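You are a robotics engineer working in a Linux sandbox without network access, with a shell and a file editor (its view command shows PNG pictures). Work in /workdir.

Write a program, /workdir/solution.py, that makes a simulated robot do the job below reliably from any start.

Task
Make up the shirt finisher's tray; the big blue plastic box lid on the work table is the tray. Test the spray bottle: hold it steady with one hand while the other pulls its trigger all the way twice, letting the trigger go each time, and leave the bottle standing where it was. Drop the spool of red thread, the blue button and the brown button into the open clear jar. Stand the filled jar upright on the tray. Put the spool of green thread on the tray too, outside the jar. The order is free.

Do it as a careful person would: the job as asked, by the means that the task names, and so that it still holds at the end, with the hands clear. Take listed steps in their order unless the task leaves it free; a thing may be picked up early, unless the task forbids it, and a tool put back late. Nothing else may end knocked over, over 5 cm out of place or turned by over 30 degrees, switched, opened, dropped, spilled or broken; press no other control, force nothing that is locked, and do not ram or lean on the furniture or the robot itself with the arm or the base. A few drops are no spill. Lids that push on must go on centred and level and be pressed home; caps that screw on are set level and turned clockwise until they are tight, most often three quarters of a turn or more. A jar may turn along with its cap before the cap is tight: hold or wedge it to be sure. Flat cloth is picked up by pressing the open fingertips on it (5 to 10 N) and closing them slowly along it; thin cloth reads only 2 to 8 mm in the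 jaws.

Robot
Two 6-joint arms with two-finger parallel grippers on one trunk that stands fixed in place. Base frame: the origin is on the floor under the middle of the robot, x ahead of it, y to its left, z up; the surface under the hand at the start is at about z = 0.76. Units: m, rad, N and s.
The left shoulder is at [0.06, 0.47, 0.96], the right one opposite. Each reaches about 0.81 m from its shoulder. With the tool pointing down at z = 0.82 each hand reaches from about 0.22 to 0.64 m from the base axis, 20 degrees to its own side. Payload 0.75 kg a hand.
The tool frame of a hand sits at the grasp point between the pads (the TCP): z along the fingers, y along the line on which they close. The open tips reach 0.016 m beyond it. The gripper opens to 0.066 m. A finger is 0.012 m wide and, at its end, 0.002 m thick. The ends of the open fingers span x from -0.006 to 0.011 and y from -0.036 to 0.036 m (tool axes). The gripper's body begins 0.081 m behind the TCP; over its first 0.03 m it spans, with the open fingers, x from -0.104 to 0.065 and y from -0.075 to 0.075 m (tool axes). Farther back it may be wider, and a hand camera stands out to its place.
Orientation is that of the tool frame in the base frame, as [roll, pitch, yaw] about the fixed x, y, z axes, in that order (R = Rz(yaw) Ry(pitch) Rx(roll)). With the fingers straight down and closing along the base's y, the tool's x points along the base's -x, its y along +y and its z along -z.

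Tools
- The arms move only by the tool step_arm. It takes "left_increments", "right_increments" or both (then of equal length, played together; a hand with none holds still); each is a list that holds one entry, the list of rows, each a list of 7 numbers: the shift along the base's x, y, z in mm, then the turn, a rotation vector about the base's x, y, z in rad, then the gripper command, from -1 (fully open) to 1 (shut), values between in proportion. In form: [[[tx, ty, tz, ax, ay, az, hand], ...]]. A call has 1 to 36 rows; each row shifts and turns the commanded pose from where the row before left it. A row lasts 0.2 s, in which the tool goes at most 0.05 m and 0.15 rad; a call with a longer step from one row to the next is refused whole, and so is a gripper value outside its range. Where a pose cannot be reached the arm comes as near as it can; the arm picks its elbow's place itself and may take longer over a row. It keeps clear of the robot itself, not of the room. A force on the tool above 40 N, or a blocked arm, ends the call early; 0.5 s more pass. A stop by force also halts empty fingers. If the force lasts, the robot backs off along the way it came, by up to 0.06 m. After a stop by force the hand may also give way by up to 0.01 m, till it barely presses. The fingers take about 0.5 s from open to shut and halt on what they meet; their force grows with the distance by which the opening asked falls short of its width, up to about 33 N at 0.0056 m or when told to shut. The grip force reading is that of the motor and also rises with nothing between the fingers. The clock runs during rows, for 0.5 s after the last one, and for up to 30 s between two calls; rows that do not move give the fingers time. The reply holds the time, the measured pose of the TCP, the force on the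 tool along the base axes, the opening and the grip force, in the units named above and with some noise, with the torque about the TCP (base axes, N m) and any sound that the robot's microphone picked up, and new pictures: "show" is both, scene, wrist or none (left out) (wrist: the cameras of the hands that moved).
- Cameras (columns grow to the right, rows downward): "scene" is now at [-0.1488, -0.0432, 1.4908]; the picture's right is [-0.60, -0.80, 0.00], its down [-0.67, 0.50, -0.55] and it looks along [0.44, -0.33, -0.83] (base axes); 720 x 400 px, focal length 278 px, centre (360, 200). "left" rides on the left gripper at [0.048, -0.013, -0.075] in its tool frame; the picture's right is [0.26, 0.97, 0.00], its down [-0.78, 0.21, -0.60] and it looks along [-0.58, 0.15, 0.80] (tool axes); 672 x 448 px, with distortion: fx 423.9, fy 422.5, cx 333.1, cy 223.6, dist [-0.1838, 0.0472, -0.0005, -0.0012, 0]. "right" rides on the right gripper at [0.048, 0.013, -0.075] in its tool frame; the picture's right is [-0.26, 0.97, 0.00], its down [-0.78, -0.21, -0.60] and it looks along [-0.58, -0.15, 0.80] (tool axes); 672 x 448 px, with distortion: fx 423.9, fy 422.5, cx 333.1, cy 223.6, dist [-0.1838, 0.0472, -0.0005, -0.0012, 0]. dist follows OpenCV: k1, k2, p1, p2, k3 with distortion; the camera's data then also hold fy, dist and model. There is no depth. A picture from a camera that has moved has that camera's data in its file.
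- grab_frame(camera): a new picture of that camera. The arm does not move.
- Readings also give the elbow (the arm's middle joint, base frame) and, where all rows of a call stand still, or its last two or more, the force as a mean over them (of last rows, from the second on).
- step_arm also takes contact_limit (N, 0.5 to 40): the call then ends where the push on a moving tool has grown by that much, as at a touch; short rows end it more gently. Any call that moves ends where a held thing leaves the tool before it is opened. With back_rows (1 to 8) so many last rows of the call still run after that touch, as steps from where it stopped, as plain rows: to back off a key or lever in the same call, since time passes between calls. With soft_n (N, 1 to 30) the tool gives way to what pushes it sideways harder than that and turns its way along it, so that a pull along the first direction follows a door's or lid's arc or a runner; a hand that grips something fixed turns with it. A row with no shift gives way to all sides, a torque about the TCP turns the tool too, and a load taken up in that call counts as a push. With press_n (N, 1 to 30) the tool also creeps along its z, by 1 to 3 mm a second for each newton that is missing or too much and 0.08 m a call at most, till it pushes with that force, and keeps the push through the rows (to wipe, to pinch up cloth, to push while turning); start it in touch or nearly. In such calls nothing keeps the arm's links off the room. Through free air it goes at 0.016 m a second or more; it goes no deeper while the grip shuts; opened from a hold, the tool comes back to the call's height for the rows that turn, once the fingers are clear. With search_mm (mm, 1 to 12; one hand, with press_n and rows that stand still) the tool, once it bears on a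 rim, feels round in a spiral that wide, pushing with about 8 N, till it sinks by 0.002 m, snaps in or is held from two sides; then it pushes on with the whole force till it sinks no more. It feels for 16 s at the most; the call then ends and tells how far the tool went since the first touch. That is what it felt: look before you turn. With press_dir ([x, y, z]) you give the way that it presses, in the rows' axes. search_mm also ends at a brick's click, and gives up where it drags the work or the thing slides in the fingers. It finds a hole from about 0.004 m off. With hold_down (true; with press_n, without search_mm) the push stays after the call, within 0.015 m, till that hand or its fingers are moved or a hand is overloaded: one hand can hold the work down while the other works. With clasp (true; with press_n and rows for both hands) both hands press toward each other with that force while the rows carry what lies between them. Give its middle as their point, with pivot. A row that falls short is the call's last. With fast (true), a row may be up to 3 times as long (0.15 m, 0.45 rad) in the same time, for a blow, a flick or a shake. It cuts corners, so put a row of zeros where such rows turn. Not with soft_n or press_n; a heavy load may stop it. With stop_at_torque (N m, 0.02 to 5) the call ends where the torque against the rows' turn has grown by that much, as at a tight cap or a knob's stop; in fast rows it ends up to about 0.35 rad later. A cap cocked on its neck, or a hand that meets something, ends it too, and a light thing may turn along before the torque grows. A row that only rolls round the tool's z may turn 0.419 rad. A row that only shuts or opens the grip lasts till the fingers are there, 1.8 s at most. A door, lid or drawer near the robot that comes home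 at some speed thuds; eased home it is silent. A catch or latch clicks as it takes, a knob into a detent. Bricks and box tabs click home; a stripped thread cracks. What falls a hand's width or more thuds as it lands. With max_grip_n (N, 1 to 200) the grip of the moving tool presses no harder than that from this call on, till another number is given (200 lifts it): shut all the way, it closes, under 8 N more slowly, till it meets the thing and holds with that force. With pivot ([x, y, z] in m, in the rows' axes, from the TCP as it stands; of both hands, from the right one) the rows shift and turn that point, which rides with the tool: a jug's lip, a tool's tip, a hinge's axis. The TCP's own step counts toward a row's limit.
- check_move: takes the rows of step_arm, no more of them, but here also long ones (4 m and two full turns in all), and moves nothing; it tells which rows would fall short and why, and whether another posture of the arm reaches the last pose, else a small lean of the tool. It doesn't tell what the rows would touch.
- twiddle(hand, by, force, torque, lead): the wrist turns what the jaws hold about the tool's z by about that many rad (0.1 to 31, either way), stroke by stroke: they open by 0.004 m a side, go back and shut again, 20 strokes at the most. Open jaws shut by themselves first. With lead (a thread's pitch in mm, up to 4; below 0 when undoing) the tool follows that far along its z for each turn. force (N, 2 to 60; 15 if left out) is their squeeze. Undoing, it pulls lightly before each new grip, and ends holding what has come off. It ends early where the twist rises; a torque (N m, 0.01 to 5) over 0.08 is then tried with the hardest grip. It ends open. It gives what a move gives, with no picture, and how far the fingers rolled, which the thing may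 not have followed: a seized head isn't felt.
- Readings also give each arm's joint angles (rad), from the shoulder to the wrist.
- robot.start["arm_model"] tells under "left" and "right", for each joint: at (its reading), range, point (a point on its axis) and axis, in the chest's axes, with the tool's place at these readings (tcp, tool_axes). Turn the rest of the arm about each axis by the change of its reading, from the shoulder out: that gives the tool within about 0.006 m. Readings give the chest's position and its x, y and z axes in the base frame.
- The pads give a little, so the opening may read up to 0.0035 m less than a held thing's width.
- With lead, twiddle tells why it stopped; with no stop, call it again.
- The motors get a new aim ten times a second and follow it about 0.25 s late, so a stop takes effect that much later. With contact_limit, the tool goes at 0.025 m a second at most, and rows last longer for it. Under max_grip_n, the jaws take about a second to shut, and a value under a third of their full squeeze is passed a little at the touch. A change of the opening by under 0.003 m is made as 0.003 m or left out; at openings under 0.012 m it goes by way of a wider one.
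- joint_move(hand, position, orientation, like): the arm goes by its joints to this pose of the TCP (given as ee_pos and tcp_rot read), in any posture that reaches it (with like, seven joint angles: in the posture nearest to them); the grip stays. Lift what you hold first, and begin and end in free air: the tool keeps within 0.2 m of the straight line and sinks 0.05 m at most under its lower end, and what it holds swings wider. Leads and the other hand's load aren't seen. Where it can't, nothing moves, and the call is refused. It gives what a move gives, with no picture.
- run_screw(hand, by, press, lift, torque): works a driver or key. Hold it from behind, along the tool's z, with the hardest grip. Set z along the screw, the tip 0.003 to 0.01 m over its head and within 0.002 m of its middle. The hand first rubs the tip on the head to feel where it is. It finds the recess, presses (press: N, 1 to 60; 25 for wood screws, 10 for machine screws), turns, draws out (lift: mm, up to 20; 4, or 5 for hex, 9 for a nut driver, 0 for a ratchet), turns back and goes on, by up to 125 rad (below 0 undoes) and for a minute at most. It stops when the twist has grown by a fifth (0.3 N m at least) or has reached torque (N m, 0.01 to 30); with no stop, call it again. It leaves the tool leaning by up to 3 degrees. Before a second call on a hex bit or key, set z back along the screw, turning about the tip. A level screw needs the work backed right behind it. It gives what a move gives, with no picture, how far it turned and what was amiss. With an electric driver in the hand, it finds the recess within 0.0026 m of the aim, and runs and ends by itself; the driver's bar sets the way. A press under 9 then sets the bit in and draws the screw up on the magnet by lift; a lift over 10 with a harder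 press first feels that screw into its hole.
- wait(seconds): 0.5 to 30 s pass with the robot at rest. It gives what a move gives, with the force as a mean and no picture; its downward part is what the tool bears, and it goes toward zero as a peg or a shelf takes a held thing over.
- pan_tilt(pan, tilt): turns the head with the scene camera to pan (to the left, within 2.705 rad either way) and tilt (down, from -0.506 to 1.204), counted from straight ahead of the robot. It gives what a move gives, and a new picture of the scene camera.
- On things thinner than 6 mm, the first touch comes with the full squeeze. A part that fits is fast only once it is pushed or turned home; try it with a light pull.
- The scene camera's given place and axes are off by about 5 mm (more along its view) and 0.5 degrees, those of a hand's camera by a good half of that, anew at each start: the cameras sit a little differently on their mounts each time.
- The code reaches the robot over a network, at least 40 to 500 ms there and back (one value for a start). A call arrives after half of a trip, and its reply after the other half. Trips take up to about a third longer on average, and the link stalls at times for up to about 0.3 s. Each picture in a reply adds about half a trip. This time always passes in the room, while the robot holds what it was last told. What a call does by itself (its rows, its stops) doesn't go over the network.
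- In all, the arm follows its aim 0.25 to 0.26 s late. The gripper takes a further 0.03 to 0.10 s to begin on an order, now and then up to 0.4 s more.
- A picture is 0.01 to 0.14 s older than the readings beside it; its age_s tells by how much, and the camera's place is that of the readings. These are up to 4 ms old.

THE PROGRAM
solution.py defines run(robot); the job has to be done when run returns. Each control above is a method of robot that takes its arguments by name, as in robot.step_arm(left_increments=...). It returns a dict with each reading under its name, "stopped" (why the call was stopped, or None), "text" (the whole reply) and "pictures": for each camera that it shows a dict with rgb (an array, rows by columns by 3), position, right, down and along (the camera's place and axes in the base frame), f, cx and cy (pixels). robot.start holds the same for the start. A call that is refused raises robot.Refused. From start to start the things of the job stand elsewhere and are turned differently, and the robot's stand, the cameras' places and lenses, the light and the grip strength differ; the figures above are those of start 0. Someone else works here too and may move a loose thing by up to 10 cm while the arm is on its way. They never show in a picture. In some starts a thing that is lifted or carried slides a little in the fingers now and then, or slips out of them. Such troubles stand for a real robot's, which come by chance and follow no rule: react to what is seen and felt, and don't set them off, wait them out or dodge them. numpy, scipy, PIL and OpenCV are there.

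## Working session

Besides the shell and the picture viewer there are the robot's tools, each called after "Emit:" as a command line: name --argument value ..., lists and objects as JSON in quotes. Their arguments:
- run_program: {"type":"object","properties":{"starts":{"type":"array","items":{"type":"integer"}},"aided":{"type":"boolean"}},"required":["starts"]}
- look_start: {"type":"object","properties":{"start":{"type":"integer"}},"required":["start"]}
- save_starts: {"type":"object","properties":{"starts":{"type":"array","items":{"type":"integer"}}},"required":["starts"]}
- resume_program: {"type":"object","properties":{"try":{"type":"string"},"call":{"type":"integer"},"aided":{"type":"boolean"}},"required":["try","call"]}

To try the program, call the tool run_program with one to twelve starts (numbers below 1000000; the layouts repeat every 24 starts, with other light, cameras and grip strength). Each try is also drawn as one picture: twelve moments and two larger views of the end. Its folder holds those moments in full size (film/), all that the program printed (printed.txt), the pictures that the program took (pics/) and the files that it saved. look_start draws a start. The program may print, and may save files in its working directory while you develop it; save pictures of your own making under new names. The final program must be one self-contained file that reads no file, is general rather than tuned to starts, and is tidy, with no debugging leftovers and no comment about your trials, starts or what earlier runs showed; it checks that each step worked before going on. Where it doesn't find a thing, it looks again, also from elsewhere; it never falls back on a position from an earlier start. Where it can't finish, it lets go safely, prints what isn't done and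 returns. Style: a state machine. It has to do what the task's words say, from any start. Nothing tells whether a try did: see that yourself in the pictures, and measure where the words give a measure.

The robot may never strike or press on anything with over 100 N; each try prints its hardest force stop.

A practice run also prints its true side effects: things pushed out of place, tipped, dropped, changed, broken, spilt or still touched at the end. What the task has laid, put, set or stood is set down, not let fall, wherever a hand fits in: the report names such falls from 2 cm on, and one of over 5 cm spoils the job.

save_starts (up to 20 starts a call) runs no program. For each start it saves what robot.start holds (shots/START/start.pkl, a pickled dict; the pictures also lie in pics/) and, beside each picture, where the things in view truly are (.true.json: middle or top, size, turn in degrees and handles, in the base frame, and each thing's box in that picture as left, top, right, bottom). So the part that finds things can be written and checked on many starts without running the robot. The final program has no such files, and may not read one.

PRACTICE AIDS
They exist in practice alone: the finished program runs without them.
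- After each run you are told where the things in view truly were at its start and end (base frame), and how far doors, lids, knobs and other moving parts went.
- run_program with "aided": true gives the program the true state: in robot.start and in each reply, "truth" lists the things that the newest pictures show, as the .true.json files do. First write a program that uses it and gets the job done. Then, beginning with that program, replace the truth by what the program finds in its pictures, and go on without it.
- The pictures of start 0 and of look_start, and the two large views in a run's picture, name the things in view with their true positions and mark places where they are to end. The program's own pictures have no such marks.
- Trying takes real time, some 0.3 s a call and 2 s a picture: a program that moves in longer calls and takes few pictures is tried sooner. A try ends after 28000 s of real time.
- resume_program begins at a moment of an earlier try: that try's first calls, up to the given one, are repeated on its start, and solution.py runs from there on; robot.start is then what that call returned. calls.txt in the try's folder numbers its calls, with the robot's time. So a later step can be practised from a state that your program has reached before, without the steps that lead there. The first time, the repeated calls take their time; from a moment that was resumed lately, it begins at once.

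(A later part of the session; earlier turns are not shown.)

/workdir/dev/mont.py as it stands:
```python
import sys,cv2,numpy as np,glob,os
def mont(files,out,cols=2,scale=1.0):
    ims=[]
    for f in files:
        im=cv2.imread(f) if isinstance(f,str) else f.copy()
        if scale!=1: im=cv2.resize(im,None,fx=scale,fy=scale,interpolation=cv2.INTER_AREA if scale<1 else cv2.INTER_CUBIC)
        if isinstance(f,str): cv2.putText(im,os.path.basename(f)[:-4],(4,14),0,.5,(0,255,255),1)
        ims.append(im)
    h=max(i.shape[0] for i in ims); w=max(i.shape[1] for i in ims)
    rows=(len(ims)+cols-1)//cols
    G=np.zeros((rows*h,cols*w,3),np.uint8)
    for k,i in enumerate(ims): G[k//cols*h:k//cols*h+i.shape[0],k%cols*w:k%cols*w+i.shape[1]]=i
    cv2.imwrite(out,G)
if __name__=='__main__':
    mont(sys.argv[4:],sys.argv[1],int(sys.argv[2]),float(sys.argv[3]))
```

```bash
cd /workdir; cat dev/p/5_plan.py; wc dev/p/*
```

```text
# ---------------------------------------------------------------- planning moves

MARGIN = 0.025                          # kept between the arms and everything else on their way
JOINT_WEIGHTS = np.array([1, 1, 0.8, 0.35, 0.4, 0.25])
PARKED = {side: np.array([-0.1 * mirror, -0.55, 1.85, 0, 1.55, 0]) for side, mirror in MIRROR.items()}
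WORK_LOW, WORK_HIGH = np.array([0.21, -0.62]), np.array([0.72, 0.16])     # where things are looked for
LAUNDRY_FROM_TRAY = 0.29                # this far left of the tray's middle the free part of the table ends


class Planner:
    """Moves the arms round what is known to stand on the table."""

    def __init__(self, robot):
        self.arms = [Arm(robot, "right"), Arm(robot, "left")]
        self.arms[0].partner, self.arms[1].partner = self.arms[::-1]
        self.things = {}
        self.random = np.random.default_rng(0)

    def obstacles(self):
        """Blocks by name. Until the things are known, the whole table counts as taken."""
        blocks = {"table": [block((0, 0), (0, TABLE), (2, 2))],
                  "robot": [block((-0.2, 0), (0, 0.835), (0.378, 0.7)), block((-0.25, 0), (0, 1.6), (0.3, 0.2))]
                  + [block(shoulder, (0, 1.02), corner=0.075) for shoulder in SHOULDER.values()]}
        if not all(name in self.things for name in ("bottle", "jar", "tray")):
            blocks["unknown"] = [block((1.2, 0), (0, 1.015), (1, 2))]
            return blocks
        edge = max(thing.place[1] + thing.reach for thing in self.things.values()) + 0.05
        blocks["laundry"] = [block((1.2, edge + 1), (0, 0.83), (1, 1)), block((1.2, edge + 1.22), (0, 0.94), (1, 1))]
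        carried = [arm.carried for arm in self.arms]
        blocks.update({name: thing.blocks() for name, thing in self.things.items() if thing not in carried})
        if "bottle" in blocks:
            blocks["trigger"] = [blocks["bottle"].pop()]
        return blocks

    def clearance(self, arm, q, gap=None, load=None, touching=(), partner=None):
        """Least distance of the arm from all obstacles; its fingers and load may meet those in touching."""
        gap, load = arm.gap if gap is None else gap, arm.load if load is None else load
        blocks = self.obstacles()
        other = arm_spheres(arm.partner.side, *(partner or (arm.partner.q, arm.partner.gap)))
        centres, radii = arm_spheres(arm.side, np.reshape(q, (-1, 6)), gap, load)
        near = np.linalg.norm(np.clip(other[0], centres.min((0, 1)), centres.max((0, 1))) - other[0], axis=1) < 0.16
        blocks["partner"] = [block(c, (c[2], c[2]), skin=r) for c, r in zip(other[0][near], other[1][near])]
        front = len(load) + 2 * len(FINGER)
        everything = sum(blocks.values(), [])
        untouched = sum((some for name, some in blocks.items() if name not in touching), [])
        least = [np.minimum((distances(part[:, :front], untouched) - radii[:front]).min(1),
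                            (distances(part[:, front:], everything) - radii[front:]).min(1))
                 for part in np.array_split(centres, 1 + len(centres) // 300)]
        return np.concatenate(least).reshape(np.shape(q)[:-1])

    def find_route(self, arm, ends, tolls, joints, weights, samples, touching=()):
        """A route from the first of the ends to one of the others, by way of sampled states, and that goal's
        number. joints turns states into joint angles."""
        end_room = self.clearance(arm, joints(ends), touching=touching) - 0.002

        def roomy(states):
            q = joints(states)
            good = reachable(q)
            needed = np.minimum(MARGIN, (end_room + 0.04 * cdist(states * weights, ends * weights)).min(1))
            if good.any():
                good[good] = self.clearance(arm, q[good], touching=touching) >= needed[good]
            return good

        def passable(a, b):
            states = between(a, b, 2 + np.linalg.norm((b - a) * weights) / 0.025)
            return np.abs(np.diff(joints(states), axis=0)).max() < 0.3 and roomy(states).all()

        for states in itertools.chain([ends[:0]], samples):
            nodes = np.vstack([ends, states[roomy(states)][:450]])
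            route = shortest_route(nodes, tolls, weights, passable)
            if route:
                return nodes[route], route[-1] - 1
        raise Failure(f"no free route for the {arm.side} arm")

    def travel(self, arm, goal):
        """Takes the arm through free air to these joint angles."""
        def samples():
            for count, spread in ((200, 0.3), (900, 0.5), (900, 0.9)):
                along = arm.q + self.random.uniform(-0.3, 1.3, (count, 1)).clip(0, 1) * (goal - arm.q)
                scatter = (self.random.normal(size=(count, 6)) - [0, 1, 0, 0, 0, 0]) * self.random.uniform(0, spread, (count, 1))
                states = np.clip(along + scatter, JOINT_LOW, JOINT_HIGH)
                yield states[np.abs(states[:, 4]) > STRAIGHT_WRIST]

        arm.relax()
        route, _ = self.find_route(arm, np.array([arm.q, goal]), [0.0], lambda q: q, JOINT_WEIGHTS, samples())
        for q in route[1:]:
            arm.swing(q)

    def carry(self, arm, tcps, axes, tolls, tilt):
        """Takes what the arm holds, as low as possible, to above one of these poses, and returns its number.
        Only a spool may lean on the way."""
        def joints(states):
            return arm.solve(states[:, :3], pointing(states[:, 3], states[:, 4]))

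        def samples():
            for rise, lean in ((0, 0), (0, 0.7), (0.04, 0.7), (0.1, 0.7), (0.16, 0.7), (0.24, 0.7)):
                spread = [0.13, 0.13, 0, 0.9, lean * (arm.carried.kind == "spool")]
                some = ends[self.random.integers(1, len(ends), 2500)]
                along = ends[0] + self.random.uniform(-0.2, 1.2, (2500, 1)).clip(0, 1) * (some - ends[0])
                scatter = self.random.normal(size=(2500, 5)) * self.random.uniform(0, 1, (2500, 1)) * spread
                up = np.array([0, 0, rise, 0, 0])
                yield np.vstack([ends + share * up for share in (0.3, 0.6, 1) if rise] + [along + scatter + up])

        arm.relax()
        position, now = forward(arm.side, arm.target)
        start = np.r_[position, yaw_of(now), tilt]
        goals = np.tile(start, (len(tcps), 1))
        goals[:, :2], goals[:, 3] = tcps[:, :2], yaw_of(axes)
        usable = np.flatnonzero(reachable(joints(goals)))
        if not len(usable):
            raise Failure("there is no place to set it down")
        ends = np.vstack([start, goals[usable]])
        swings = np.linspace(arm.target, joints(ends[1:]), 12)      # which way round the joints can turn the tool
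        ends[1:, 3] = np.unwrap(yaw_of(forward(arm.side, swings)[1]), axis=0)[-1]
        route, goal = self.find_route(arm, ends, tolls[usable], joints, np.array([2, 2, 4, 0.2, 0.4]), samples(),
                                      ("table",) if arm.carried.kind == "bottle" else ("table", "tray"))
        for a, b in zip(route, route[1:]):
            count = 2 + max(np.linalg.norm(b[:3] - a[:3]) / 0.014, np.linalg.norm(b[3:] - a[3:]) / 0.06)
            arm.follow(joints(a + eased(count)[:, None] * (b - a)))
        return usable[goal]

    def park(self, arm):
        if np.abs(arm.q - PARKED[arm.side]).max() > 0.1:
            self.travel(arm, PARKED[arm.side])

    @staticmethod
    def effort(arm, q):
        """How far the arm is from these postures."""
        return np.linalg.norm(np.nan_to_num(q - arm.q) * JOINT_WEIGHTS, axis=-1)

    def rate(self, arm, tcp, axes, offsets, bend, gap, touching, partner=None):
        """For tool poses that each come with a chain of offsets: the joint angles, and how well they serve."""
        q = inverse(arm.side, np.array([tcp + offset for offset in offsets]), axes, bend)
        good = reachable(q).all(0) & (np.abs(np.diff(np.nan_to_num(q), axis=0)).max((0, 2)) < 0.7)
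        merit = np.full(len(good), -np.inf)
        if good.any():
            some = q[:, good]
            partner = partner or (PARKED[arm.partner.side], FULL_GAP)
            room = self.clearance(arm, some, gap, NO_LOAD, touching, partner).min(0)
            strain = (3 * np.maximum(0.6 - np.abs(some[..., 4]), 0) + 3 * np.maximum(0.9 - some[..., 2], 0)
                      + 2 * np.maximum(np.abs(some[..., [3, 5]]) - 2.4, 0).sum(-1) + 0.1 * np.abs(some[..., 3])).max(0)
            merit[good] = np.where(room > 0.004, 14 * np.sqrt(np.clip(room, 0, 0.022)) - strain, -np.inf)
        return q, merit

    def vantages(self, arm, spot, distance, slant, partner=None, count=1500):
        """Free postures from which the camera sees the spot above the fingers."""
        lean, side, yaw = self.random.uniform([slant[0], -np.pi, -np.pi], [slant[1], np.pi, np.pi], (count, 3)).T
        sight = arm.mount[1] @ rays(CENTRE - [0, 125])
        upright = Rotation.align_vectors([-UP], [sight])[0].as_matrix()
        axes = spin(2, side) @ spin(1, lean) @ spin(2, yaw) @ upright
        cameras = spot - self.random.uniform(*distance, (count, 1)) * (axes @ sight)
        q = inverse(arm.side, cameras - axes @ arm.mount[0], axes, 1)
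        q = q[reachable(q) & (np.abs(q[:, 0]) < 1.6) & (q[:, 1] > -0.7) & (np.abs(q[:, 3]) < 1.4) & (q[:, 4] > 0.45)]
        return q[self.clearance(arm, q, partner=partner) > MARGIN + 0.005] if len(q) else q

    def survey(self, arm, spots, earlier=()):
        """One picture of each spot, in postures that differ as much as possible."""
        self.park(arm.partner)
        chosen = []
        taken = [view.reading for view in earlier if view.arm is arm] or [arm.q]
        weights = np.array([2, 2, 2, 1, 1.5, 0.5])
        for spot in spots:
            q = self.vantages(arm, np.r_[spot, TABLE + 0.04], (0.32, 0.46), (0.3, 0.7))
            if len(q):
                chosen.append(q[cdist(q * weights, np.array(taken + chosen) * weights).min(1).argmax()])
        views = []
        while chosen:
            self.travel(arm, chosen.pop(self.effort(arm, np.array(chosen)).argmin()))
            views.append(arm.photograph())
        return views

    def look(self, things, earlier, distance=(0.3, 0.45), slant=(0.2, 0.7)):
        """A picture that shows as many of the things as possible, from elsewhere than the earlier ones."""
        marks = np.array([[thing.place, thing.place + thing.height * UP] for thing in things])
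        middle = marks.mean((0, 1))
        tall = [thing for thing in self.things.values() if thing.kind in ("bottle", "jar")]
        best = -np.inf, None, None
        for arm in self.arms:
            partner = PARKED[arm.partner.side], FULL_GAP
            q = np.vstack([self.vantages(arm, spot, distance, slant, partner, 700)
                           for spot in (middle, marks[0].mean(0))])
            if not len(q):
                continue
            tcp, axes = forward(arm.side, q)
            cameras = tcp + axes @ arm.mount[0]
            pixels = project(marks.reshape(1, -1, 3), cameras[:, None], axes @ arm.mount[1])
            window = cv2.erode(hand_window(arm.frame, arm.mount, arm.gap, NO_LOAD), np.ones((45, 45)), borderValue=0)
            shown = sample(window, pixels).reshape(len(q), -1, 2).min(2)
            merit = np.zeros(len(q))
            for k, thing in enumerate(things):
                screens = sum((other.blocks() for other in tall if other.name != thing.name), [block((0, 0), (0, 0))])
                line = marks[k].mean(0) + np.linspace(0, 1, 20)[:, None] * (cameras[:, None] - marks[k].mean(0))
                merit += shown[:, k] * np.where(distances(line, screens).min(1) > 0.012, 1, 0.4)
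            merit -= 0.35 * (self.effort(arm, q) + self.effort(arm.partner, partner[0]))
            if earlier:
                merit += 5 * np.minimum(cdist(cameras, [view.position for view in earlier]).min(1), 0.15)
            if merit.max() > best[0]:
                best = merit.max(), arm, q[merit.argmax()]
        _, arm, q = best
        if arm is None:
            raise Failure("no place to look from")
        self.park(arm.partner)
        self.travel(arm, q)
        return arm.photograph()

  200  1163  8013 dev/p/1_base.py
  180   893  8337 dev/p/2_arm.py
  188  1125  9713 dev/p/3_view.py
  324  2189 17095 dev/p/4_things.py
  206  1381 12097 dev/p/5_plan.py
  615  3658 32217 dev/p/6_job.py
 1713 10409 87472 total
```

```bash
cd /workdir; sed -n 1,330p dev/p/6_job.py
```

```text
# ---------------------------------------------------------------- the job

FILLING = ("blue button", "brown button", "red spool")
GUARD = 22.0                            # an unexpected touch of this force ends a move near things
RETREAT = 0.07
CARRY_HEIGHT = 0.05
YAWS = np.arange(-12, 12) * np.pi / 12
# The trigger is squeezed toward the collar behind it: the height at which the collar is met, its radius,
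# the openings that go with a pulled trigger, the distances at which the hand stops to look on its way in,
# and the rolls of the hand that are tried.
PINCH_HEIGHT, COLLAR_RADIUS, PULLED_GAPS = 0.201, 0.018, (0.042, 0.054)
PINCH_STOPS, PINCH_ROLLS = (0.09, 0.04), (0.24, 0.3, 0.18)

# How high a thing is gripped, how far the fingertips go past that, the opening on the way in, the force,
# the openings of a good grip, the distances at which the hand stops to look on its way in, how much higher
# it comes in, and how much it matters that the fingers point straight down.
Grip = collections.namedtuple("Grip", "height depth opening force widths stops hover lean_cost")
GRIPS = {"button": Grip(0.0, 0.0, 0.040, 12, (0.016, 0.025), (0.07, 0.028), 0.006, 1.2),
         "spool": Grip(0.030, 0.011, 0.052, 15, (0.019, 0.031), (0.07, 0.028), 0.0, 0.7),
         "jar": Grip(0.119, 0.010, FULL_GAP, 28, (0.039, 0.051), (0.07, 0.028), 0.0, 0.7),
         "bottle": Grip(0.197, 0.010, 0.060, 30, (0.029, 0.040), (0.11, 0.06), 0.0, 0.7)}
SHOULDER_GRIP = Grip(0.161, 0.011, FULL_GAP, 26, (0.049, 0.063), (0.12, 0.05), 0.013, 0.0)


def pinch_pose(bottle, axes, gap, roll=0.0):
    """The pose in which a hand that is open by gap has one pad at the back of the collar and the other before
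    the trigger. The hand is rolled from the level axes so that the pad at the trigger is the lower one."""
    front = np.sign(axes[..., 1] @ heading(bottle.yaw))[..., None]
    back = bottle.place + PINCH_HEIGHT * UP - COLLAR_RADIUS * front * axes[..., 1]
    axes = axes @ spin(2, roll * front[..., 0] * np.sign(axes[..., 2, 0]))
    return back + gap / 2 * front * axes[..., 1] - axes @ (TIP - [0, 0, 0.008]), axes


class Hold:
    """A way for an arm to hold a thing, with the fingers leaning by tilt toward yaw. point is the spot
    of the tool that meets the thing's axis, height above its foot."""

    def __init__(self, thing, grip, arm, tilt):
        self.thing, self.grip, self.arm, self.tilt = thing, grip, arm, tilt
        self.height, depth = (SPOOL_RADIUS, 0.009) if thing.lying else self.grip[:2]
        self.point = TIP - [0, 0, depth]
        if thing.kind == "button":
            share = 0.6 * np.clip(tilt / 0.5, -1, 1)
            self.point = TIP + [share * TIP_HALF_WIDTH, 0, 0]
            self.height = TIP_HALF_WIDTH * abs(np.sin(tilt)) * (1 - abs(share))
        self.yaw = self.standoff = self.lifted = None

    def tcp(self, foot, axes):
        return foot + self.height * UP - axes @ self.point

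    def firm(self):
        return self.grip.widths[0] < self.arm.gap < self.grip.widths[1]

    def in_hand(self):
        """The thing where the hand has it, if that is level."""
        position, axes = self.arm.pose
        turn = rotation_vector(axes @ pointing(self.yaw, self.tilt).T)[2]
        return self.thing.moved(position + axes @ self.point - self.height * UP - self.thing.place, turn)


class Job(Planner):
    """The state machine. Each state does one step and returns the state that follows."""

    def __init__(self, robot):
        super().__init__(robot)
        self.in_jar, self.set_on_tray, self.pulls, self.weak_pulls = set(), set(), 0, 0
        self.bottle_home = None             # how the bottle stood before a hand first took it
        self.step, self.hold, self.spots, self.returning = None, None, None, False
        self.setbacks = collections.Counter()

    def run(self):
        state = self.explore
        while state:
            try:
                state = state()
            except Failure as failure:
                print(f"{self.step or 'looking'}: {failure}")
                self.setbacks[self.step] += 1
                state = self.recover if sum(self.setbacks.values()) < 40 else self.give_up

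    # ------------------------------------------------------------ knowing where the things are

    def others(self, name):
        carried = [arm.carried for arm in self.arms]
        return [thing for thing in self.things.values() if thing.name not in (name, "tray") and thing not in carried]

    def confirm(self, name, view, span=0.007):
        """Updates a thing's place from a picture. Tells whether it is there; None if the picture leaves that open."""
        thing, others = self.things[name], self.others(name)
        share = in_sight(thing, view, others)
        if share < 0.3:
            return None
        sight = thing.place + thing.height / 2 * UP - view.position
        steep = -unit(sight)[2] > 0.55
        found = refine(thing, [view], span, others, LEVEL if steep else np.array([UP, unit(np.cross(UP, sight))]))
        found.place[2] = thing.place[2]
        trace("confirm", self, name, view, share, found)
        near = np.linalg.norm(sight) < 0.25
        if convincing(found) or found.edge > (0.55 if near and name == "jar" else 0.8 if near else 1.15):
            if share > 0.45:
                self.things[name] = found
            return True
        return False if share > (0.75 if name == "jar" else 0.45) and found.edge < 0.55 else None

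    def watch(self, view, names):
        """Fails if the picture shows that one of these things has left its place."""
        for name in names:
            if self.confirm(name, view, 0.009) is False:
                raise Failure(f"the {name} is no longer where it was")

    def seek(self, name, views, around=None):
        """Searches the pictures for a thing: all over the free part of the table, or only around a place."""
        low, high = WORK_LOW, WORK_HIGH
        if name != "tray" and "tray" in self.things:
            high = np.minimum(high, [np.inf, self.things["tray"].place[1] + LAUNDRY_FROM_TRAY])
        if around is not None:
            low, high = np.maximum(low, around[:2] - 0.16), np.minimum(high, around[:2] + 0.16)
        found = search(name, views, low, high, self.things)
        if found:
            self.things[name] = found
        trace("seek", self, name, found)
        return found is not None

    def seen_in_jar(self, name, views):
        """Looks into the jar for a thing, from two sides if need be; the pictures are added to views."""
        jar, tray = self.things["jar"], {"tray": self.things["tray"]}
        for _ in range(2):
            views.append(self.look([jar], views, (0.21, 0.27), (0.12, 0.22)))
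            found = search(name, views[-1:], jar.place[:2] - 0.03, jar.place[:2] + 0.03, tray)
            trace("seek", self, name, found)
            if found and np.linalg.norm((found.place - jar.place)[:2]) < jar.reach:
                return True
        return False

    def review(self, names):
        """Looks until each of these things has been seen: where it was, in the jar or elsewhere on the table."""
        wanted, views = [name for name in names if name in self.things], []
        while wanted and len(views) < 5:
            views.append(self.look([self.things[name] for name in wanted], views))
            for name in list(wanted):
                if self.confirm(name, views[-1]) or len(views) > 1 and self.seek(name, views, self.things[name].place):
                    wanted.remove(name)
        wanted += [name for name in names if name not in self.things]
        for name in list(wanted) if {"jar", "tray"}.isdisjoint(wanted) else []:
            if name in FILLING and self.seen_in_jar(name, views):
                self.in_jar.add(name)
                self.things.pop(name, None)
                wanted.remove(name)
        if wanted:
            views += self.survey(self.arms[0], [(x, y) for x in (0.3, 0.52) for y in (-0.48, -0.25, -0.02)], views)
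            for name in wanted:
                if not self.seek(name, views):
                    self.things.pop(name, None)

    def on_tray(self, name):
        return (name in self.set_on_tray and name in self.things and "tray" in self.things
                and tray_overhang(self.things["tray"], self.things[name].place) < -0.008 - self.things[name].reach)

    def bottle_astray(self):
        home, bottle = self.bottle_home, self.things.get("bottle")
        return bool(home and (not bottle or np.linalg.norm(bottle.place - home.place) > 0.016
                              or np.cos(bottle.yaw - home.yaw) < np.cos(0.28)))

    def open_steps(self):
        steps = [name for name in FILLING if name not in self.in_jar]
        steps += [name for name in ("jar", "green spool") if not self.on_tray(name)]
        return steps + ["spray test"] * (self.pulls < 2) + ["bottle"] * self.bottle_astray()

    # ------------------------------------------------------------ choosing grasps

    def over_jar(self, hold):
        """Poses that hold a thing in the jar's mouth: joint angles at the hover, TCPs, axes and merits."""
        if hold.thing.kind == "button":
            tilts, height = (-0.6, -0.3, 0, 0.3, 0.6), 0.008
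        elif hold.thing.lying:
            tilts, height = [hold.tilt - np.copysign(np.pi / 2, hold.tilt)], 0.015
        else:
            tilts, height = [hold.tilt], hold.height - 0.01
        yaw, tilt, bend = combinations(YAWS, tilts, [1, -1])
        axes = pointing(yaw, tilt)
        tcp = self.things["jar"].place + (JAR_HEIGHT + height) * UP - axes @ hold.point
        q, merit = self.rate(hold.arm, tcp, axes, [0.04 * UP, 0 * UP], bend, hold.grip.opening, ("jar", hold.thing.name))
        return q[0], tcp, axes, merit - 0.3 * np.abs(tilt) - 2 * np.maximum(np.abs(tilt) - 0.9, 0)

    def over_spots(self, hold, bend, spots, yaws=YAWS):
        """Poses that stand a thing on one of the spots: joint angles above it, TCPs, axes and merits."""
        which, yaw = combinations(np.arange(len(spots)), yaws)
        axes = pointing(yaw, hold.tilt)
        tcp = hold.tcp(spots[which], axes)
        offsets = [0.03 * UP, 0 * UP, -0.5 * RETREAT * axes[..., 2], -RETREAT * axes[..., 2]]
        q, merit = self.rate(hold.arm, tcp, axes, offsets, bend, hold.grip.opening, ("table", "tray", hold.thing.name))
        return q[0], tcp, axes, merit + self.appeal(hold, spots)[which]

    def appeal(self, hold, spots):
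        """Near spots are better, and on the tray those toward its middle; the jar leaves the arm's own side free."""
        merit = -2 * np.linalg.norm(spots - hold.thing.place, axis=1)
        if spots[0, 2] > TABLE:
            merit -= 20 * np.maximum(np.linalg.norm(spots - self.things["tray"].place, axis=1) - 0.12, 0)
        return merit + 5 * MIRROR[hold.arm.side] * spots[:, 1] * (hold.thing.kind == "jar")

    def free_spots(self, spots, thing):
        blocks = sum((other.blocks() for other in self.others(thing.name)), [])
        return spots[distances(spots + 0.003 * UP, blocks) > thing.reach + 0.045]

    def tray_spots(self, thing):
        """Free places on the tray's floor, between its ribs."""
        tray = self.things["tray"]
        x, y = TRAY_HALF - thing.reach - [0.04, 0.018]
        lanes = [lane for lane in (-0.14, -0.087, -0.029, 0.029, 0.087, 0.14) if abs(lane) < y]
        local = np.column_stack(combinations(np.linspace(-x, x, 4), lanes, TRAY_FLOOR))
        return self.free_spots(tray.place + local @ spin(2, tray.yaw).T, thing)

    def grasps(self, thing, grip, tilts, yaws):
        """For each arm, bend of its wrist and tilt: a Hold, the bend, and for all yaws the merits and the
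        joint angles at the standoff and at the thing."""
        for arm, bend, tilt in itertools.product(self.arms, (1, -1), tilts):
            hold, axes = Hold(thing, grip, arm, tilt), pointing(yaws, tilt)
            offsets = [grip.hover * UP - share * grip.stops[0] * axes[..., 2] for share in (1, 0.6, 0.3, 0)]
            offsets += [0 * UP] + [0.035 * UP] * (grip is not SHOULDER_GRIP)
            touching = ("table", "tray", thing.name) if thing.place[2] > TABLE else ("table", thing.name)
            q, merit = self.rate(arm, hold.tcp(thing.place, axes), axes, offsets, bend, grip.opening, touching)
            if np.isfinite(merit).any():
                yield hold, bend, merit - 0.15 * self.effort(arm, q[0]), q[0], q[4]

    def best_hold(self, thing, spots):
        """The grasp that serves best for taking the thing to one of the spots, or into the jar; or None."""
        if spots is not None and not len(spots):
            return None
        yaws = thing.yaw + np.array([0, np.pi]) if thing.lying or thing.kind == "bottle" else YAWS
        best, best_merit = None, -np.inf
        for hold, bend, merit, standoffs, _ in self.grasps(thing, GRIPS[thing.kind], np.radians(np.arange(-56, 57, 8)), yaws):
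            merit -= 0.25 * (hold.arm.side == "left") + hold.grip.lean_cost * max(-hold.tilt, 1.8 * hold.tilt)
            if spots is None:
                merit += self.over_jar(hold)[-1].max()
            elif thing.kind == "bottle":
                merit += self.over_spots(hold, bend, spots, yaws)[-1].reshape(len(spots), -1).max(0)
            else:
                merit += self.over_spots(hold, bend, spots)[-1].max()
            merit += 0.15 * self.setbacks[self.step] * self.random.normal(size=len(merit))     # to vary what has failed
            k = merit.argmax()
            if merit[k] > best_merit:
                best, best_merit = hold, merit[k]
                hold.yaw, hold.standoff = yaws[k], standoffs[k]
        trace("hold", self, best, best_merit)
        return best

    def pinch(self, arm, partner):
        """The best way for the arm to come at the trigger from one side: its merit and the joint angles at its standoff."""
        bottle = self.things["bottle"]
        side, skew, tilt, bend = combinations([-1, 1], np.radians([10, 20, 30]), np.radians([70, 80, 90, -70, -80, -90]), [1, -1])
        axes = pointing(bottle.yaw + side * (np.pi / 2 + skew) + np.pi * (tilt < 0), tilt)
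        offsets = [-distance * axes[..., 2] for distance in (*PINCH_STOPS, 0)]
        q, merit = self.rate(arm, *pinch_pose(bottle, axes, FULL_GAP), offsets, bend, FULL_GAP, ("bottle", "trigger"), partner)
        merit = merit - 1.5 * np.abs(skew - np.radians(18)) - np.abs(np.abs(tilt) - np.pi / 2)
        return merit.max(), q[0, merit.argmax()]

    def spray_hold(self):
        """The best grasp of the bottle's shoulder that leaves the trigger to the other hand, or None."""
        bottle = self.things["bottle"]
        best, best_merit = None, -np.inf
        for hold, _, merit, standoffs, postures in self.grasps(bottle, SHOULDER_GRIP, np.radians([65, 75, 85]), YAWS):
            merit += 0.15 * self.setbacks[self.step] * self.random.normal(size=len(merit)) + hold.tilt - np.pi / 2
            for k in np.flatnonzero(np.isfinite(merit)):
                total = merit[k] + self.pinch(hold.arm.partner, (postures[k], FULL_GAP))[0]
                if total > best_merit:
                    best, best_merit = hold, total
                    hold.yaw, hold.standoff = YAWS[k], standoffs[k]
        trace("hold", self, best, best_merit)
        return best

    def plan(self, step):
        """The grasp for a step, or None, and the spots on which the thing may then be set down."""
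        if step == "spray test":
            return self.spray_hold(), None
        if step not in self.things:
            return None, None
        thing = self.things[step]
        spots = None if step in FILLING else self.bottle_home.place[None] if step == "bottle" else self.tray_spots(thing)
        return self.best_hold(thing, spots), spots

    def plan_room(self, step):
        """The same for moving the bottle to the nearest places on the table at which the step can be done."""
        bottle, blocks, serving = self.things["bottle"], self.obstacles(), []
        shifts = np.column_stack(combinations(np.arange(-0.12, 0.09, 0.04), np.arange(-0.2, 0.21, 0.04), 0.0))
        spots = self.free_spots(bottle.place + shifts[np.argsort(np.linalg.norm(shifts, axis=1))], bottle)
        spots = spots[(distances(spots + 0.01 * UP, blocks["tray"] + blocks["laundry"]) > 0.048) & (spots[:, 0] > 0.27)]
        for spot in spots:
            self.things["bottle"] = Thing("bottle", spot, bottle.yaw)
            if len(serving) < 4 and self.plan(step)[0]:
                serving.append(spot)
        self.things["bottle"] = bottle
        return self.best_hold(bottle, np.array(serving)), np.array(serving)

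    # ------------------------------------------------------------ handling things

    def guarded(self, arm, position, axes):
        """A slow straight move that ends at a touch on the way down. The joints' friction would feign one
        as they set off, and on a level way."""
        start = forward(arm.side, arm.target)[0]
        if axes[2, 2] > -0.5:
            arm.slide(position, axes, 0.005)
        elif arm.slide(start + 0.004 * unit(position - start)) or arm.slide(position, axes, 0.005, contact_limit=GUARD):
            raise Failure(f"the {arm.side} hand touched something on its way")

    def grasp(self, hold):
        """Goes to the thing, stopping to look at it on the way, and shuts the fingers on it."""
        arm, name, stops = hold.arm, hold.thing.name, hold.grip.stops
        axes = pointing(hold.yaw, hold.tilt)
        hover = hold.grip.hover * UP
        self.park(arm.partner)
        arm.open(hold.grip.opening)
        self.travel(arm, hold.standoff)
        sighted = False
        for distance, nearer in zip(stops, stops[1:] + (0.0,)):
            view = arm.photograph()
            seen = self.confirm(name, view, 0.005 if sighted else 0.009)
            sighted = sighted or seen
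            if seen is False:
                raise Failure("it is no longer where it was")
            if not sighted and (name in ("jar", "bottle") or not nearer):
                raise Failure("the hand's camera does not show it")
            self.watch(view, {"jar", "bottle"} - {name})
            hold.thing = self.things[name]
            tcp = hold.tcp(hold.thing.place, axes) + hover
            if np.linalg.norm(np.cross(tcp - arm.pose[0], axes[:, 2])) > 0.005:
                arm.slide(tcp - distance * axes[:, 2], axes)
            self.guarded(arm, tcp - nearer * axes[:, 2], axes)
            arm.settle(0.002)
        if name == "bottle":
```

```bash
cd /workdir; sed -n 331,620p dev/p/6_job.py; cat dev/t32.py dev/pulls.py dev/build.sh
```

```text
            self.bottle_home = self.bottle_home or hold.thing
        if hold.thing.kind == "button":
            arm.touch_down()
        elif hover.any():
            arm.slide(tcp - hover, axes, 0.004)
            arm.settle()
        trace("at", self, arm, tcp - hover)
        arm.shut(hold.grip.force)
        trace("shut", self, arm, tcp - hover)
        if not hold.firm():
            raise Failure(f"the fingers did not get hold of it (opening {arm.gap:.3f} m)")

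    def check_hold(self, hold, view=None):
        """Makes sure by feel, and by a picture if one is given, that the thing still sits in the fingers as it should."""
        if not hold.firm():
            raise Failure("it has slipped out of the fingers")
        _, axes = hold.arm.pose
        if view and hold.thing.kind != "button" and abs(axes[2, 2] + np.cos(hold.tilt)) < 0.05:
            due, views = hold.in_hand(), [view.unmasked()]
            near = refine(due, views, 0.004)
            far = refine(near, views, 0.026, plane=np.array([UP, unit(np.cross(UP, axes[:, 1]))]))
            trace("in hand", self, due, near)
            trace("in hand", self, due, far)
            if far.edge > max(near.edge + 0.25, 0.75) and np.linalg.norm(far.place - due.place) > 0.009:
                raise Failure("it has slid in the fingers")

    def let_go(self, arm):
        """Opens the fingers gently and draws them back; from the bottle's shoulder they rise first."""
        hold = self.hold
        arm.open(min(arm.gap + 0.022, FULL_GAP), 3)
        if hold and hold.arm is arm and hold.grip is SHOULDER_GRIP:
            position, axes = arm.pose
            arm.slide(np.r_[position[:2], hold.tcp(hold.thing.place, axes)[2] + hold.grip.hover], step=0.004)
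            arm.settle()
        position, axes = forward(arm.side, arm.target)
        for length in (RETREAT, 0.6 * RETREAT, 0.3 * RETREAT):
            goal = position - length * axes[:, 2] + 0.004 * UP
            if reachable(arm.solve(between(position, goal, 8), axes)).all():
                arm.slide(goal)
                break

    def squeeze(self, arm, sprayer, axes):
        """Shuts the fingers on trigger and collar and opens them again, keeping the one at the collar in its place.
        Returns the smallest opening and a picture taken there."""
        roll = PINCH_ROLLS[self.weak_pulls % len(PINCH_ROLLS)]

        def step(opening, gap, rows=1):
            arm.opening = opening
            with contextlib.suppress(Failure):      # a trigger that gives way is taken for a lost hold
                arm.follow([arm.solve(*pinch_pose(sprayer, axes, gap, roll))] * rows, max_grip_n=200)
            trace("pinch", self, arm, pinch_pose(sprayer, axes, arm.gap, roll))

        with contextlib.suppress(Failure):
            arm.slide(*pinch_pose(sprayer, axes, FULL_GAP, roll), 0.003)
            arm.settle(0.0025)
        for opening in np.arange(FULL_GAP, PULLED_GAPS[0] - 0.002, -0.005):
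            step(opening, max(opening, arm.gap - 0.004, PULLED_GAPS[1]))
        step(0.03, PULLED_GAPS[1], 4)
        least, view = arm.gap, arm.photograph(mask_partner=False)
        for opening in np.linspace(least, FULL_GAP, 4)[1:]:
            step(opening, opening)
        return least, view

    # ------------------------------------------------------------ the states

    def explore(self):
        """Photographs the table with both hands, calibrates the arms and finds the things."""
        right, left = self.arms
        self.things = {}
        views = self.survey(right, [(0.55, -0.35), (0.55, -0.08), (0.4, -0.2)])
        x, y = next(iter(colour_peaks("tray", views, WORK_LOW, WORK_HIGH, 1)), (0.6, -0.2, 0))[:2]
        views += self.survey(right, [(x, y)] + [(0.33, y + side) for side in (-0.17, -0.1, -0.04, 0.02, 0.08, 0.14)], views)
        views += self.survey(left, [(0.5, y + 0.1)] + [(0.35, y + side) for side in (-0.03, 0.03, 0.08, 0.12, 0.16, 0.2)])
        matches = match_features(views)
        if calibrate(self.arms, views, matches) < 120:
            raise Failure("the pictures do not agree")
        while sum(self.seek(name, views) for name in NAMES if name not in self.things):
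            calibrate(self.arms, views, matches, landmarks(list(self.things.values()), views))
            self.things = {name: refine(thing, views, 0.008, self.others(name)) for name, thing in self.things.items()}
        trace("explored", self)
        return self.choose

    def choose(self):
        """Looks over the table and picks the next step that can be done."""
        self.step = self.hold = None
        self.review([name for name in NAMES if name not in self.in_jar])
        if "unknown" in self.obstacles():
            raise Failure("not found: " + ", ".join(name for name in NAMES if name not in {*self.things, *self.in_jar}))
        steps = [step for step in self.open_steps() if self.setbacks[step] < 7]
        work = [step for step in steps if step != "bottle"]
        for self.step in work:
            self.hold, self.spots = self.plan(self.step)
            if self.hold:
                return self.steady_bottle if self.step == "spray test" else self.pick_up
        for self.step in steps:
            self.setbacks[self.step] += 1
            self.hold, self.spots = (self.plan_room if self.step in work else self.plan)(self.step)
            if self.hold:
                return self.pick_up
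        self.step = None
        if steps:
            raise Failure("no way found to do: " + ", ".join(steps))
        return self.finish

    def pick_up(self):
        hold, arm = self.hold, self.hold.arm
        self.grasp(hold)
        position, axes = arm.pose
        arm.carried, self.returning = hold.thing, False
        arm.load = (np.vstack([corners[::4] for corners, _ in hold.thing.parts()]) - position) @ axes
        self.set_on_tray.discard(hold.thing.name)
        lifted = position + (0.015 if hold.thing.kind == "bottle" else CARRY_HEIGHT) * UP
        hold.lifted = arm.solve(lifted, axes)
        arm.slide(lifted, step=0.006)
        self.check_hold(hold, None if hold.thing.kind == "button" else arm.photograph())
        return self.drop_in_jar if self.spots is None else self.set_down

    def drop_in_jar(self):
        hold, arm, name = self.hold, self.hold.arm, self.hold.thing.name
        q, tcp, axes, merit = self.over_jar(hold)
        best = (merit - 0.3 * self.effort(arm, q)).argmax()
        if not np.isfinite(merit[best]):
            raise Failure("the jar's mouth is out of reach")
        offset = tcp[best] - self.things["jar"].place
        self.travel(arm, q[best])
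        view = arm.photograph()
        self.check_hold(hold, view)
        seen = self.confirm("jar", view, 0.005)
        if seen is None:
            asides = tcp[best] + 0.045 * UP + np.array([[0.045], [-0.045]]) * axes[best][:, 1]
            postures = arm.solve(asides, axes[best])
            room = np.where(reachable(postures), self.clearance(arm, np.nan_to_num(postures)), 0)
            if room.max() > 0.01:
                arm.slide(asides[room.argmax()], axes[best])
                seen = self.confirm("jar", arm.photograph(), 0.005)
                arm.slide(tcp[best] + 0.04 * UP, axes[best])
        if not seen:
            raise Failure("the jar is no longer where it was")
        tcp = self.things["jar"].place + offset
        arm.slide(tcp + 0.02 * UP, axes[best], 0.005)
        arm.settle()
        self.guarded(arm, tcp, axes[best])
        arm.settle(0.002)
        self.check_hold(hold)
        trace("at", self, arm, tcp)
        del self.things[name]
        arm.open(arm.gap + 0.014, 3)
        arm.slide(tcp + 0.04 * UP)
        arm.open()
        return self.check_jar

    def check_jar(self):
        """Looks into the jar for what was dropped and, failing that, makes sure that it has not ended beside it."""
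        name, jar, views = self.hold.thing.name, self.things["jar"], []
        self.in_jar.add(name)
        if not self.seen_in_jar(name, views):
            for _ in range(3):
                views.append(self.look([jar], views))
            if self.seek(name, views, jar.place):
                if np.linalg.norm((self.things[name].place - jar.place)[:2]) > jar.reach + 0.008:
                    self.in_jar.remove(name)
                    raise Failure("it has missed the jar")
                del self.things[name]
        return self.choose

    def set_down(self):
        hold, arm, name = self.hold, self.hold.arm, self.hold.thing.name
        yaws = np.array([hold.yaw]) if name == "bottle" or self.returning else YAWS
        if name == "bottle":
            yaws += self.bottle_home.yaw - hold.thing.yaw
        q, tcp, axes, merit = self.over_spots(hold, np.sign(arm.q[4]), self.spots, yaws)
        merit = np.zeros(1) if self.returning else merit - 0.2 * self.effort(arm, q)
        some = np.argsort(-merit)[:min(40, np.isfinite(merit).sum())]
        best = some[self.carry(arm, tcp[some], axes[some], -merit[some], hold.tilt)]
        self.check_hold(hold)
        if not self.returning and name != "bottle":
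            self.watch(arm.photograph(), ["tray"])
        arm.touch_down()
        trace("at", self, arm, tcp[best])
        self.check_hold(hold)
        self.things[name] = hold.in_hand()
        self.things[name].place[2] = self.spots[0, 2]
        self.let_go(arm)
        if self.spots[0, 2] > TABLE:
            self.set_on_tray.add(name)
        return self.choose

    def put_back(self):
        """Takes a thing back to where it was picked up."""
        self.returning = True
        if self.spots is None:
            self.travel(self.hold.arm, self.hold.lifted)
        self.spots = self.hold.thing.place[None]
        return self.set_down

    def steady_bottle(self):
        """One hand takes hold of the bottle and the other comes up beside the trigger."""
        holder, arm = self.hold.arm, self.hold.arm.partner
        self.grasp(self.hold)
        merit, standoff = self.pinch(arm, (holder.q, holder.gap))
        if not np.isfinite(merit):
            raise Failure("the trigger is out of reach")
        arm.open()
        self.travel(arm, standoff)
        return self.pull_trigger

    def pull_trigger(self):
        """The free hand goes round trigger and collar, squeezes them, opens and draws back."""
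        arm, bottle = self.hold.arm.partner, self.things["bottle"]
        standoff, axes = forward(arm.side, arm.target)
        sprayer, across = Sprayer(bottle.place, bottle.yaw), np.array([UP, axes[:, 1]])
        for distance in PINCH_STOPS[1:] + (0.0,):
            sprayer = refine(sprayer, [arm.photograph(mask_partner=False)], 0.008, plane=across)
            trace("in hand", self, bottle, sprayer)
            if not convincing(sprayer):
                raise Failure("the trigger is not where it should be")
            tcp = pinch_pose(sprayer, axes, FULL_GAP - 0.003)[0]
            if np.linalg.norm(np.cross(tcp - arm.pose[0], axes[:, 2])) > 0.002:
                arm.slide(tcp + axes[:, 2] * ((arm.pose[0] - tcp) @ axes[:, 2]), axes)
                arm.settle()
            self.guarded(arm, tcp - distance * axes[:, 2], axes)
            arm.settle()
            trace("at", self, arm, tcp - distance * axes[:, 2])
        gap, view = self.squeeze(arm, sprayer, axes)
        arm.slide(tcp, axes, 0.003)
        arm.settle()
        trace("pinch", self, arm, (tcp, axes))
        arm.slide(standoff, axes)
        trace("pinch", self, arm, (standoff, axes))
        self.check_hold(self.hold)
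        if not PULLED_GAPS[0] < gap < PULLED_GAPS[1]:
            raise Failure(f"the fingers did not bear on the trigger as they should (opening {gap:.3f} m)")
        sprayer.pull = 0.92 * TRIGGER_TRAVEL
        pulled = fit_sprayer(refine(sprayer, [view], 0.008, plane=across), view)
        trace("pulled", self, pulled)
        self.things["bottle"] = bottle.moved(turn=pulled.yaw - bottle.yaw)
        if pulled.pull < sprayer.pull:
            self.weak_pulls += 1
            raise Failure(f"the trigger went only {np.degrees(pulled.pull):.0f} degrees")
        self.pulls += 1
        return self.pull_trigger if self.pulls < 2 else self.leave_bottle

    def leave_bottle(self):
        self.park(self.hold.arm.partner)
        self.let_go(self.hold.arm)
        return self.choose

    def recover(self):
        """Puts back what a hand still holds, and draws the hands back from what they are near."""
        hold = self.hold
        if hold and hold.arm.carried:
            if hold.firm() and not self.returning:
                return self.put_back
            if hold.firm():
                hold.arm.touch_down()
            self.things[hold.thing.name] = hold.in_hand()
            self.things[hold.thing.name].place[2] = TABLE
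            self.let_go(hold.arm)
        for arm in (hold.arm.partner, hold.arm) if hold else self.arms:
            if self.clearance(arm, arm.q) < 0.5 * MARGIN:
                self.let_go(arm)
            arm.open()
        if self.setbacks[None] > 3:
            return self.finish
        return self.choose if self.things else self.explore

    def finish(self):
        for arm in sorted(self.arms, key=lambda arm: arm.pose[0][2], reverse=True):
            self.park(arm)
        return self.report

    def give_up(self):
        for arm in self.arms:
            with contextlib.suppress(Failure):
                if arm.carried:
                    arm.touch_down()
                self.let_go(arm)
        return self.report

    def report(self):
        print("Not done: " + ", ".join(self.open_steps()) if self.open_steps() else "The job is done.")


def run(robot):
    Job(robot).run()
import sys; sys.path.insert(0,'/workdir/dev')
from lib import *
for run in sys.argv[1:]:
    P,V,L,X,things_at=replay_cal(run)
    for i,v in V.items():
        T={t['name']:t for t in L[i][2].get('truth',[])}
        if v.arm.side=='right' and 0.042<v.gap<0.058 and 'spray trigger' in T:
            b=things_at(i)['bottle']; v.other_arm=None; v.renew()
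            axes=forward('right',v.reading+v.arm.errors[:6])[1]
            s=fit_sprayer(refine(Sprayer(b.place,b.yaw,0.32),[v],0.008,plane=np.array([UP,unit(axes[:,1]*[1,1,0])])),v)
            print(run,i,T['spray trigger']['now'],'%.1f'%np.degrees(s.pull),T['spray bottle']['yaw']%360+28,'%.0f'%(np.degrees(s.yaw)%360))
import sys,re,glob
for f in sorted(glob.glob('/workdir/runs/%s*/notes.txt'%sys.argv[1])):
    out=[]
    for l in open(f):
        if 'hold bottle' in l and 'None' not in l: out.append('|'+' '.join(l.split()[3:6]))
        m=re.search(r'open 30.0 gap (\S+) err \[(.*?)\].* G (\S*) \| ang (\S+) b (.*\]|None) (\S+) (\S+)',l)
        if m: out.append(f'[gap {m[1]} dx {m[2].split()[0]} G{m[3]} true {m[4]} y{m[6]} t{m[7]}')
        if ' pulled ' in l: out.append('seen '+l.split()[2]+']')
        if l.startswith('>> spray'): out.append('<'+l[15:50].strip()+'>')
    print(f.split('/')[-2],' '.join(out))
cd /workdir/dev; cat p/*.py trace.py harness.py $@ > ../solution.py; python3 -c "compile(open('../solution.py').read(),'s','exec')"
```

```bash
cd /workdir/dev; cat lib.py; cat trace.py | head -120; python3 pulls.py 016 | cut -c1-420
```

```text
import pickle,sys,glob,json,os,time
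for _f in sorted(glob.glob('/workdir/dev/p/*.py')): exec(compile(open(_f).read(),_f,'exec'))
np.set_printoptions(precision=4, suppress=True, linewidth=170)
from mont import mont
exec(open('/workdir/dev/trace.py').read())
def load(run,pics=True):
    L,X=pickle.load(open(f'/workdir/runs/{run}/log.pkl','rb'))
    if pics:
      for n,k,r in L:
        for p in r.get('pictures',{}).values():
            if p.get('rgb') is None: p['rgb']=cv2.imdecode(p['png'],1)[...,::-1].copy()
    return L,X
class Stub:
    Refused=Exception
    def __init__(s,L): s.start=L[0][2]
def replay(run,upto=None):
    L,X=load(run); P=Planner(Stub(L)); V=[]
    for i,(n,k,r) in enumerate(L[:upto]):
        if 'left_ee_pos' in r:
            for a in P.arms: a.read(r)
        if n=='grab_frame' and k['camera']!='scene':
            a=P.arms[k['camera']=='left']; v=View(r['pictures'][k['camera']],a,True); v.i=i; V.append(v)
    return P,V,L,X
def truth(s):
    T={}
    for c in ['scene','right','left']:
        for t in json.load(open(f'/workdir/shots/{s%24}/pics/000_{c}.true.json'))['things']: T[(t['name'],tuple(t['centre']))]=t
    return list(T.values())
def shade(v):
    im=v.rgb[...,::-1].copy(); c,_=cv2.findContours(v.free,cv2.RETR_LIST,cv2.CHAIN_APPROX_SIMPLE); cv2.drawContours(im,c,-1,(0,255,0),1); return im
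def true_things(s):
    T={}
    for t in truth(s):
        p=np.r_[t['centre'][:2],TABLE]
        if t['name']=='spray bottle': T['bottle']=Thing('bottle',p,np.arctan2(-.469,-.883))
        if t['name']=='pin jar': T['jar']=Thing('jar',p)
        if t['name']=='box lid': T['tray']=Thing('tray',p,np.radians(t['yaw']+90))
        if t['name'] in('button','thread spool'): T.setdefault(t['name'],[]).append(p)
    return T
def true_views(run):
    import geo
    from geo import Cam
    sys.modules['__main__'].Cam=Cam
    C=pickle.load(open(f'/workdir/dev/{run}_true.pkl','rb')); L=pickle.load(open(f'/workdir/runs/{run}/log.pkl','rb')); P=Planner(Stub(L)); V=[]
    for c in C:
        if c.sd[:3].max()>.002: continue
        a=P.arms[c.side=='left']; a.reading=c.q; a.partner=None
        v=View(L[c.i][2]['pictures'][c.side],a); v.position,v.axes=c.p2,c.R2; v.i=c.i; V.append(v)
    return V
def crop(v,t,others=(),size=330,pad=14,draw=True):
    px=v.project(np.vstack([c for c,_ in t.parts()])); c=(px.min(0)+px.max(0))/2; h=(px.max(0)-px.min(0)).max()/2+pad; k=size/2/h
    M=np.array([[k,0,size/2-k*c[0]],[0,k,size/2-k*c[1]]]); im=cv2.warpAffine(v.rgb[...,::-1],M,(size,size),flags=cv2.INTER_CUBIC)
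    if draw:
        for p in v.project(outline(t,v,others)[0])@M[:,:2].T+M[:,2]: cv2.circle(im,(int(round(p[0])),int(round(p[1]))),1,(0,255,0),-1)
    return im
def sight(v,t):
    s=agreement(t,v,np.zeros((1,4)))[0,0]; n=len(outline(t,v)[0]); return s/max(n,1)

def replay_cal(run):
    """views with the calibration and things that the program had at the time"""
    P,V,L,X=replay(run); S=[x for x in X if x[0] in('confirm','explored','hold')]
    for a,e in zip(P.arms,S[-1][3]): a.errors=e
    def things_at(i):
        s=[x for x in S if x[1]<=i] or S[:1]; return {k:Thing(k,*v) for k,v in s[-1][2].items()}
    for v in V: v.renew()
    return P,{v.i:v for v in V},L,X,things_at
def trace(what, job, *a):
    r = job.arms[0].robot; n = len(getattr(r, 'log', [])) - 1; mm = lambda v: (np.asarray(v) * 1000).round(1)
    out = None
    if what == "confirm":
        name, view, share, f = a; out = 'confirm %s %s sh%.2f e%.2f c%.2f %s' % (name, view.arm.side[0], share, f.edge, f.colour, mm(f.place - job.things[name].place)[:2])
    elif what == 'seek':
        name, f = a; out = 'seek %s ' % name + ('%s %.0f %s e%.2f c%.2f s%.1f' % (mm(f.place), np.degrees(f.yaw), 'lying' * f.lying, f.edge, f.colour, f.shown) if f else 'None')
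    elif what == 'hold':
        h, m = a; out = 'hold %s %.2f' % (h and '%s %s %.0f %.0f %s' % (h.thing.name, h.arm.side, np.degrees(h.yaw), np.degrees(h.tilt), h.standoff.round(2)), m)
    elif what in ('at', 'shut'):
        arm, tcp = a; out = '%s err %s F %s gap %s' % (what, mm(arm.pose[0] - tcp), arm.force, arm.gap)
    elif what == 'in hand':
        d, f = a; out = 'inhand %s %s e%.2f c%.2f s%.2f' % (f.name, mm(f.place - d.place), f.edge, f.colour, f.shown)
    elif what == 'pinch':
        arm, (tcp, ax) = a; h = arm.partner; T = {t['name']: t for t in r.log[-1][2].get('truth', [])} if hasattr(r, 'log') else {}
        b = T.get('spray bottle', {})
        out = 'pinch open %s gap %s err %s rot %s F %s G %s | ang %s b %s %s %s' % (mm(arm.opening), mm(arm.gap), mm((arm.pose[0] - tcp) @ arm.pose[1]), np.degrees(rotation_vector(ax.T @ arm.pose[1])).round(), (arm.force @ arm.pose[1]).round(), r.log[-1][2][arm.side + '_grasp_force'] if T else '', T.get('spray trigger', {}).get('now'), b.get('centre'), b.get('yaw'), b.get('tilt'))
    elif what == 'pulled':
        out = 'pulled %.1f yaw %.0f nod %.1f' % tuple(np.degrees([a[0].pull, a[0].yaw, a[0].nod]))
    elif what == 'explored':
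        out = 'explored ' + ' | '.join('%s %s' % (np.degrees(arm.errors[:6]).round(1), mm(arm.errors[6:9])) for arm in job.arms)
    note(n, out)
    if hasattr(r, 'extra') and what in ('confirm', 'explored', 'hold', 'seek'): r.extra.append((what, n, {k: (t.place, t.yaw, t.lying) for k, t in job.things.items()}, [arm.errors for arm in job.arms]))
def note(n, out):
    print(n, out)
016_start10 |left -105 85 [gap 50.4 dx -1.9 G32.6 true 20.0 y-179.0 t2 seen 21.8] [gap 49.5 dx -1.9 G32.2 true 20.0 y-176.0 t3 <it has slipped out of the fingers> |left -105 85 [gap 49.9 dx -1.7 G33.1 true 20.0 y-166.0 t1 seen 21.4] |right 403 8
016_start13 |left -120 85 [gap 51.2 dx 2.3 G33.3 true 20.0 y179.0 t0 seen 21.6] [gap 51.2 dx -1.4 G32.8 true 20.0 y180.0 t1 seen 21.7]
016_start14 |left -120 85 [gap 50.9 dx -1.2 G32.1 true 20.0 y180.0 t1 seen 21.5] [gap 50.7 dx -2.5 G31.3 true 20.0 y180.0 t1 seen 21.8]
016_start15 |left -120 85 [gap 51.2 dx 1.2 G23.8 true 19.1 y-176.0 t3 seen 20.1] [gap 50.9 dx 0.4 G27.6 true 20.0 y-176.0 t3 seen 18.3] <the trigger went only 18 degrees> |left -120 85 [gap 50.6 dx -1. G22.9 true 20.0 y-172.0 t5 seen 17.9] <the trigger went only 18 degrees> |left -105 85 [gap 48.6 dx -0.6 G25.2 true 20.0 y-171.0 t0 seen 20.0]
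016_start16 |left -120 85 [gap 50.4 dx -1.6 G32.3 true 20.0 y-179.0 t1 seen 20.6] [gap 50.0 dx -2.8 G32.6 true 20.0 y-177.0 t1 seen 21.6]
016_start17 |left -120 85 [gap 50.2 dx -3. G31.9 true 20.0 y-178.0 t0 seen 21.2] [gap 48.1 dx -4.8 G31.1 true 20.0 y-169.0 t2 seen 22.3]
016_start19 |left -90 75 |left -90 75 |left -90 75 |left -90 65 |right 388 -8 |left -90 75 [gap 51.0 dx 1.1 G32.1 true 20.0 y-179.0 t0 seen 20.9] [gap 49.3 dx 0.4 G28.8 true 20.0 y-171.0 t0 seen 20.1] |right 400 -8
016_start8 |left -120 85 [gap 50.5 dx -1.4 G31.7 true 20.0 y-180.0 t0 seen 22.0] [gap 49.8 dx -3.1 G32.1 true 20.0 y-175.0 t1 seen 21.4]
```

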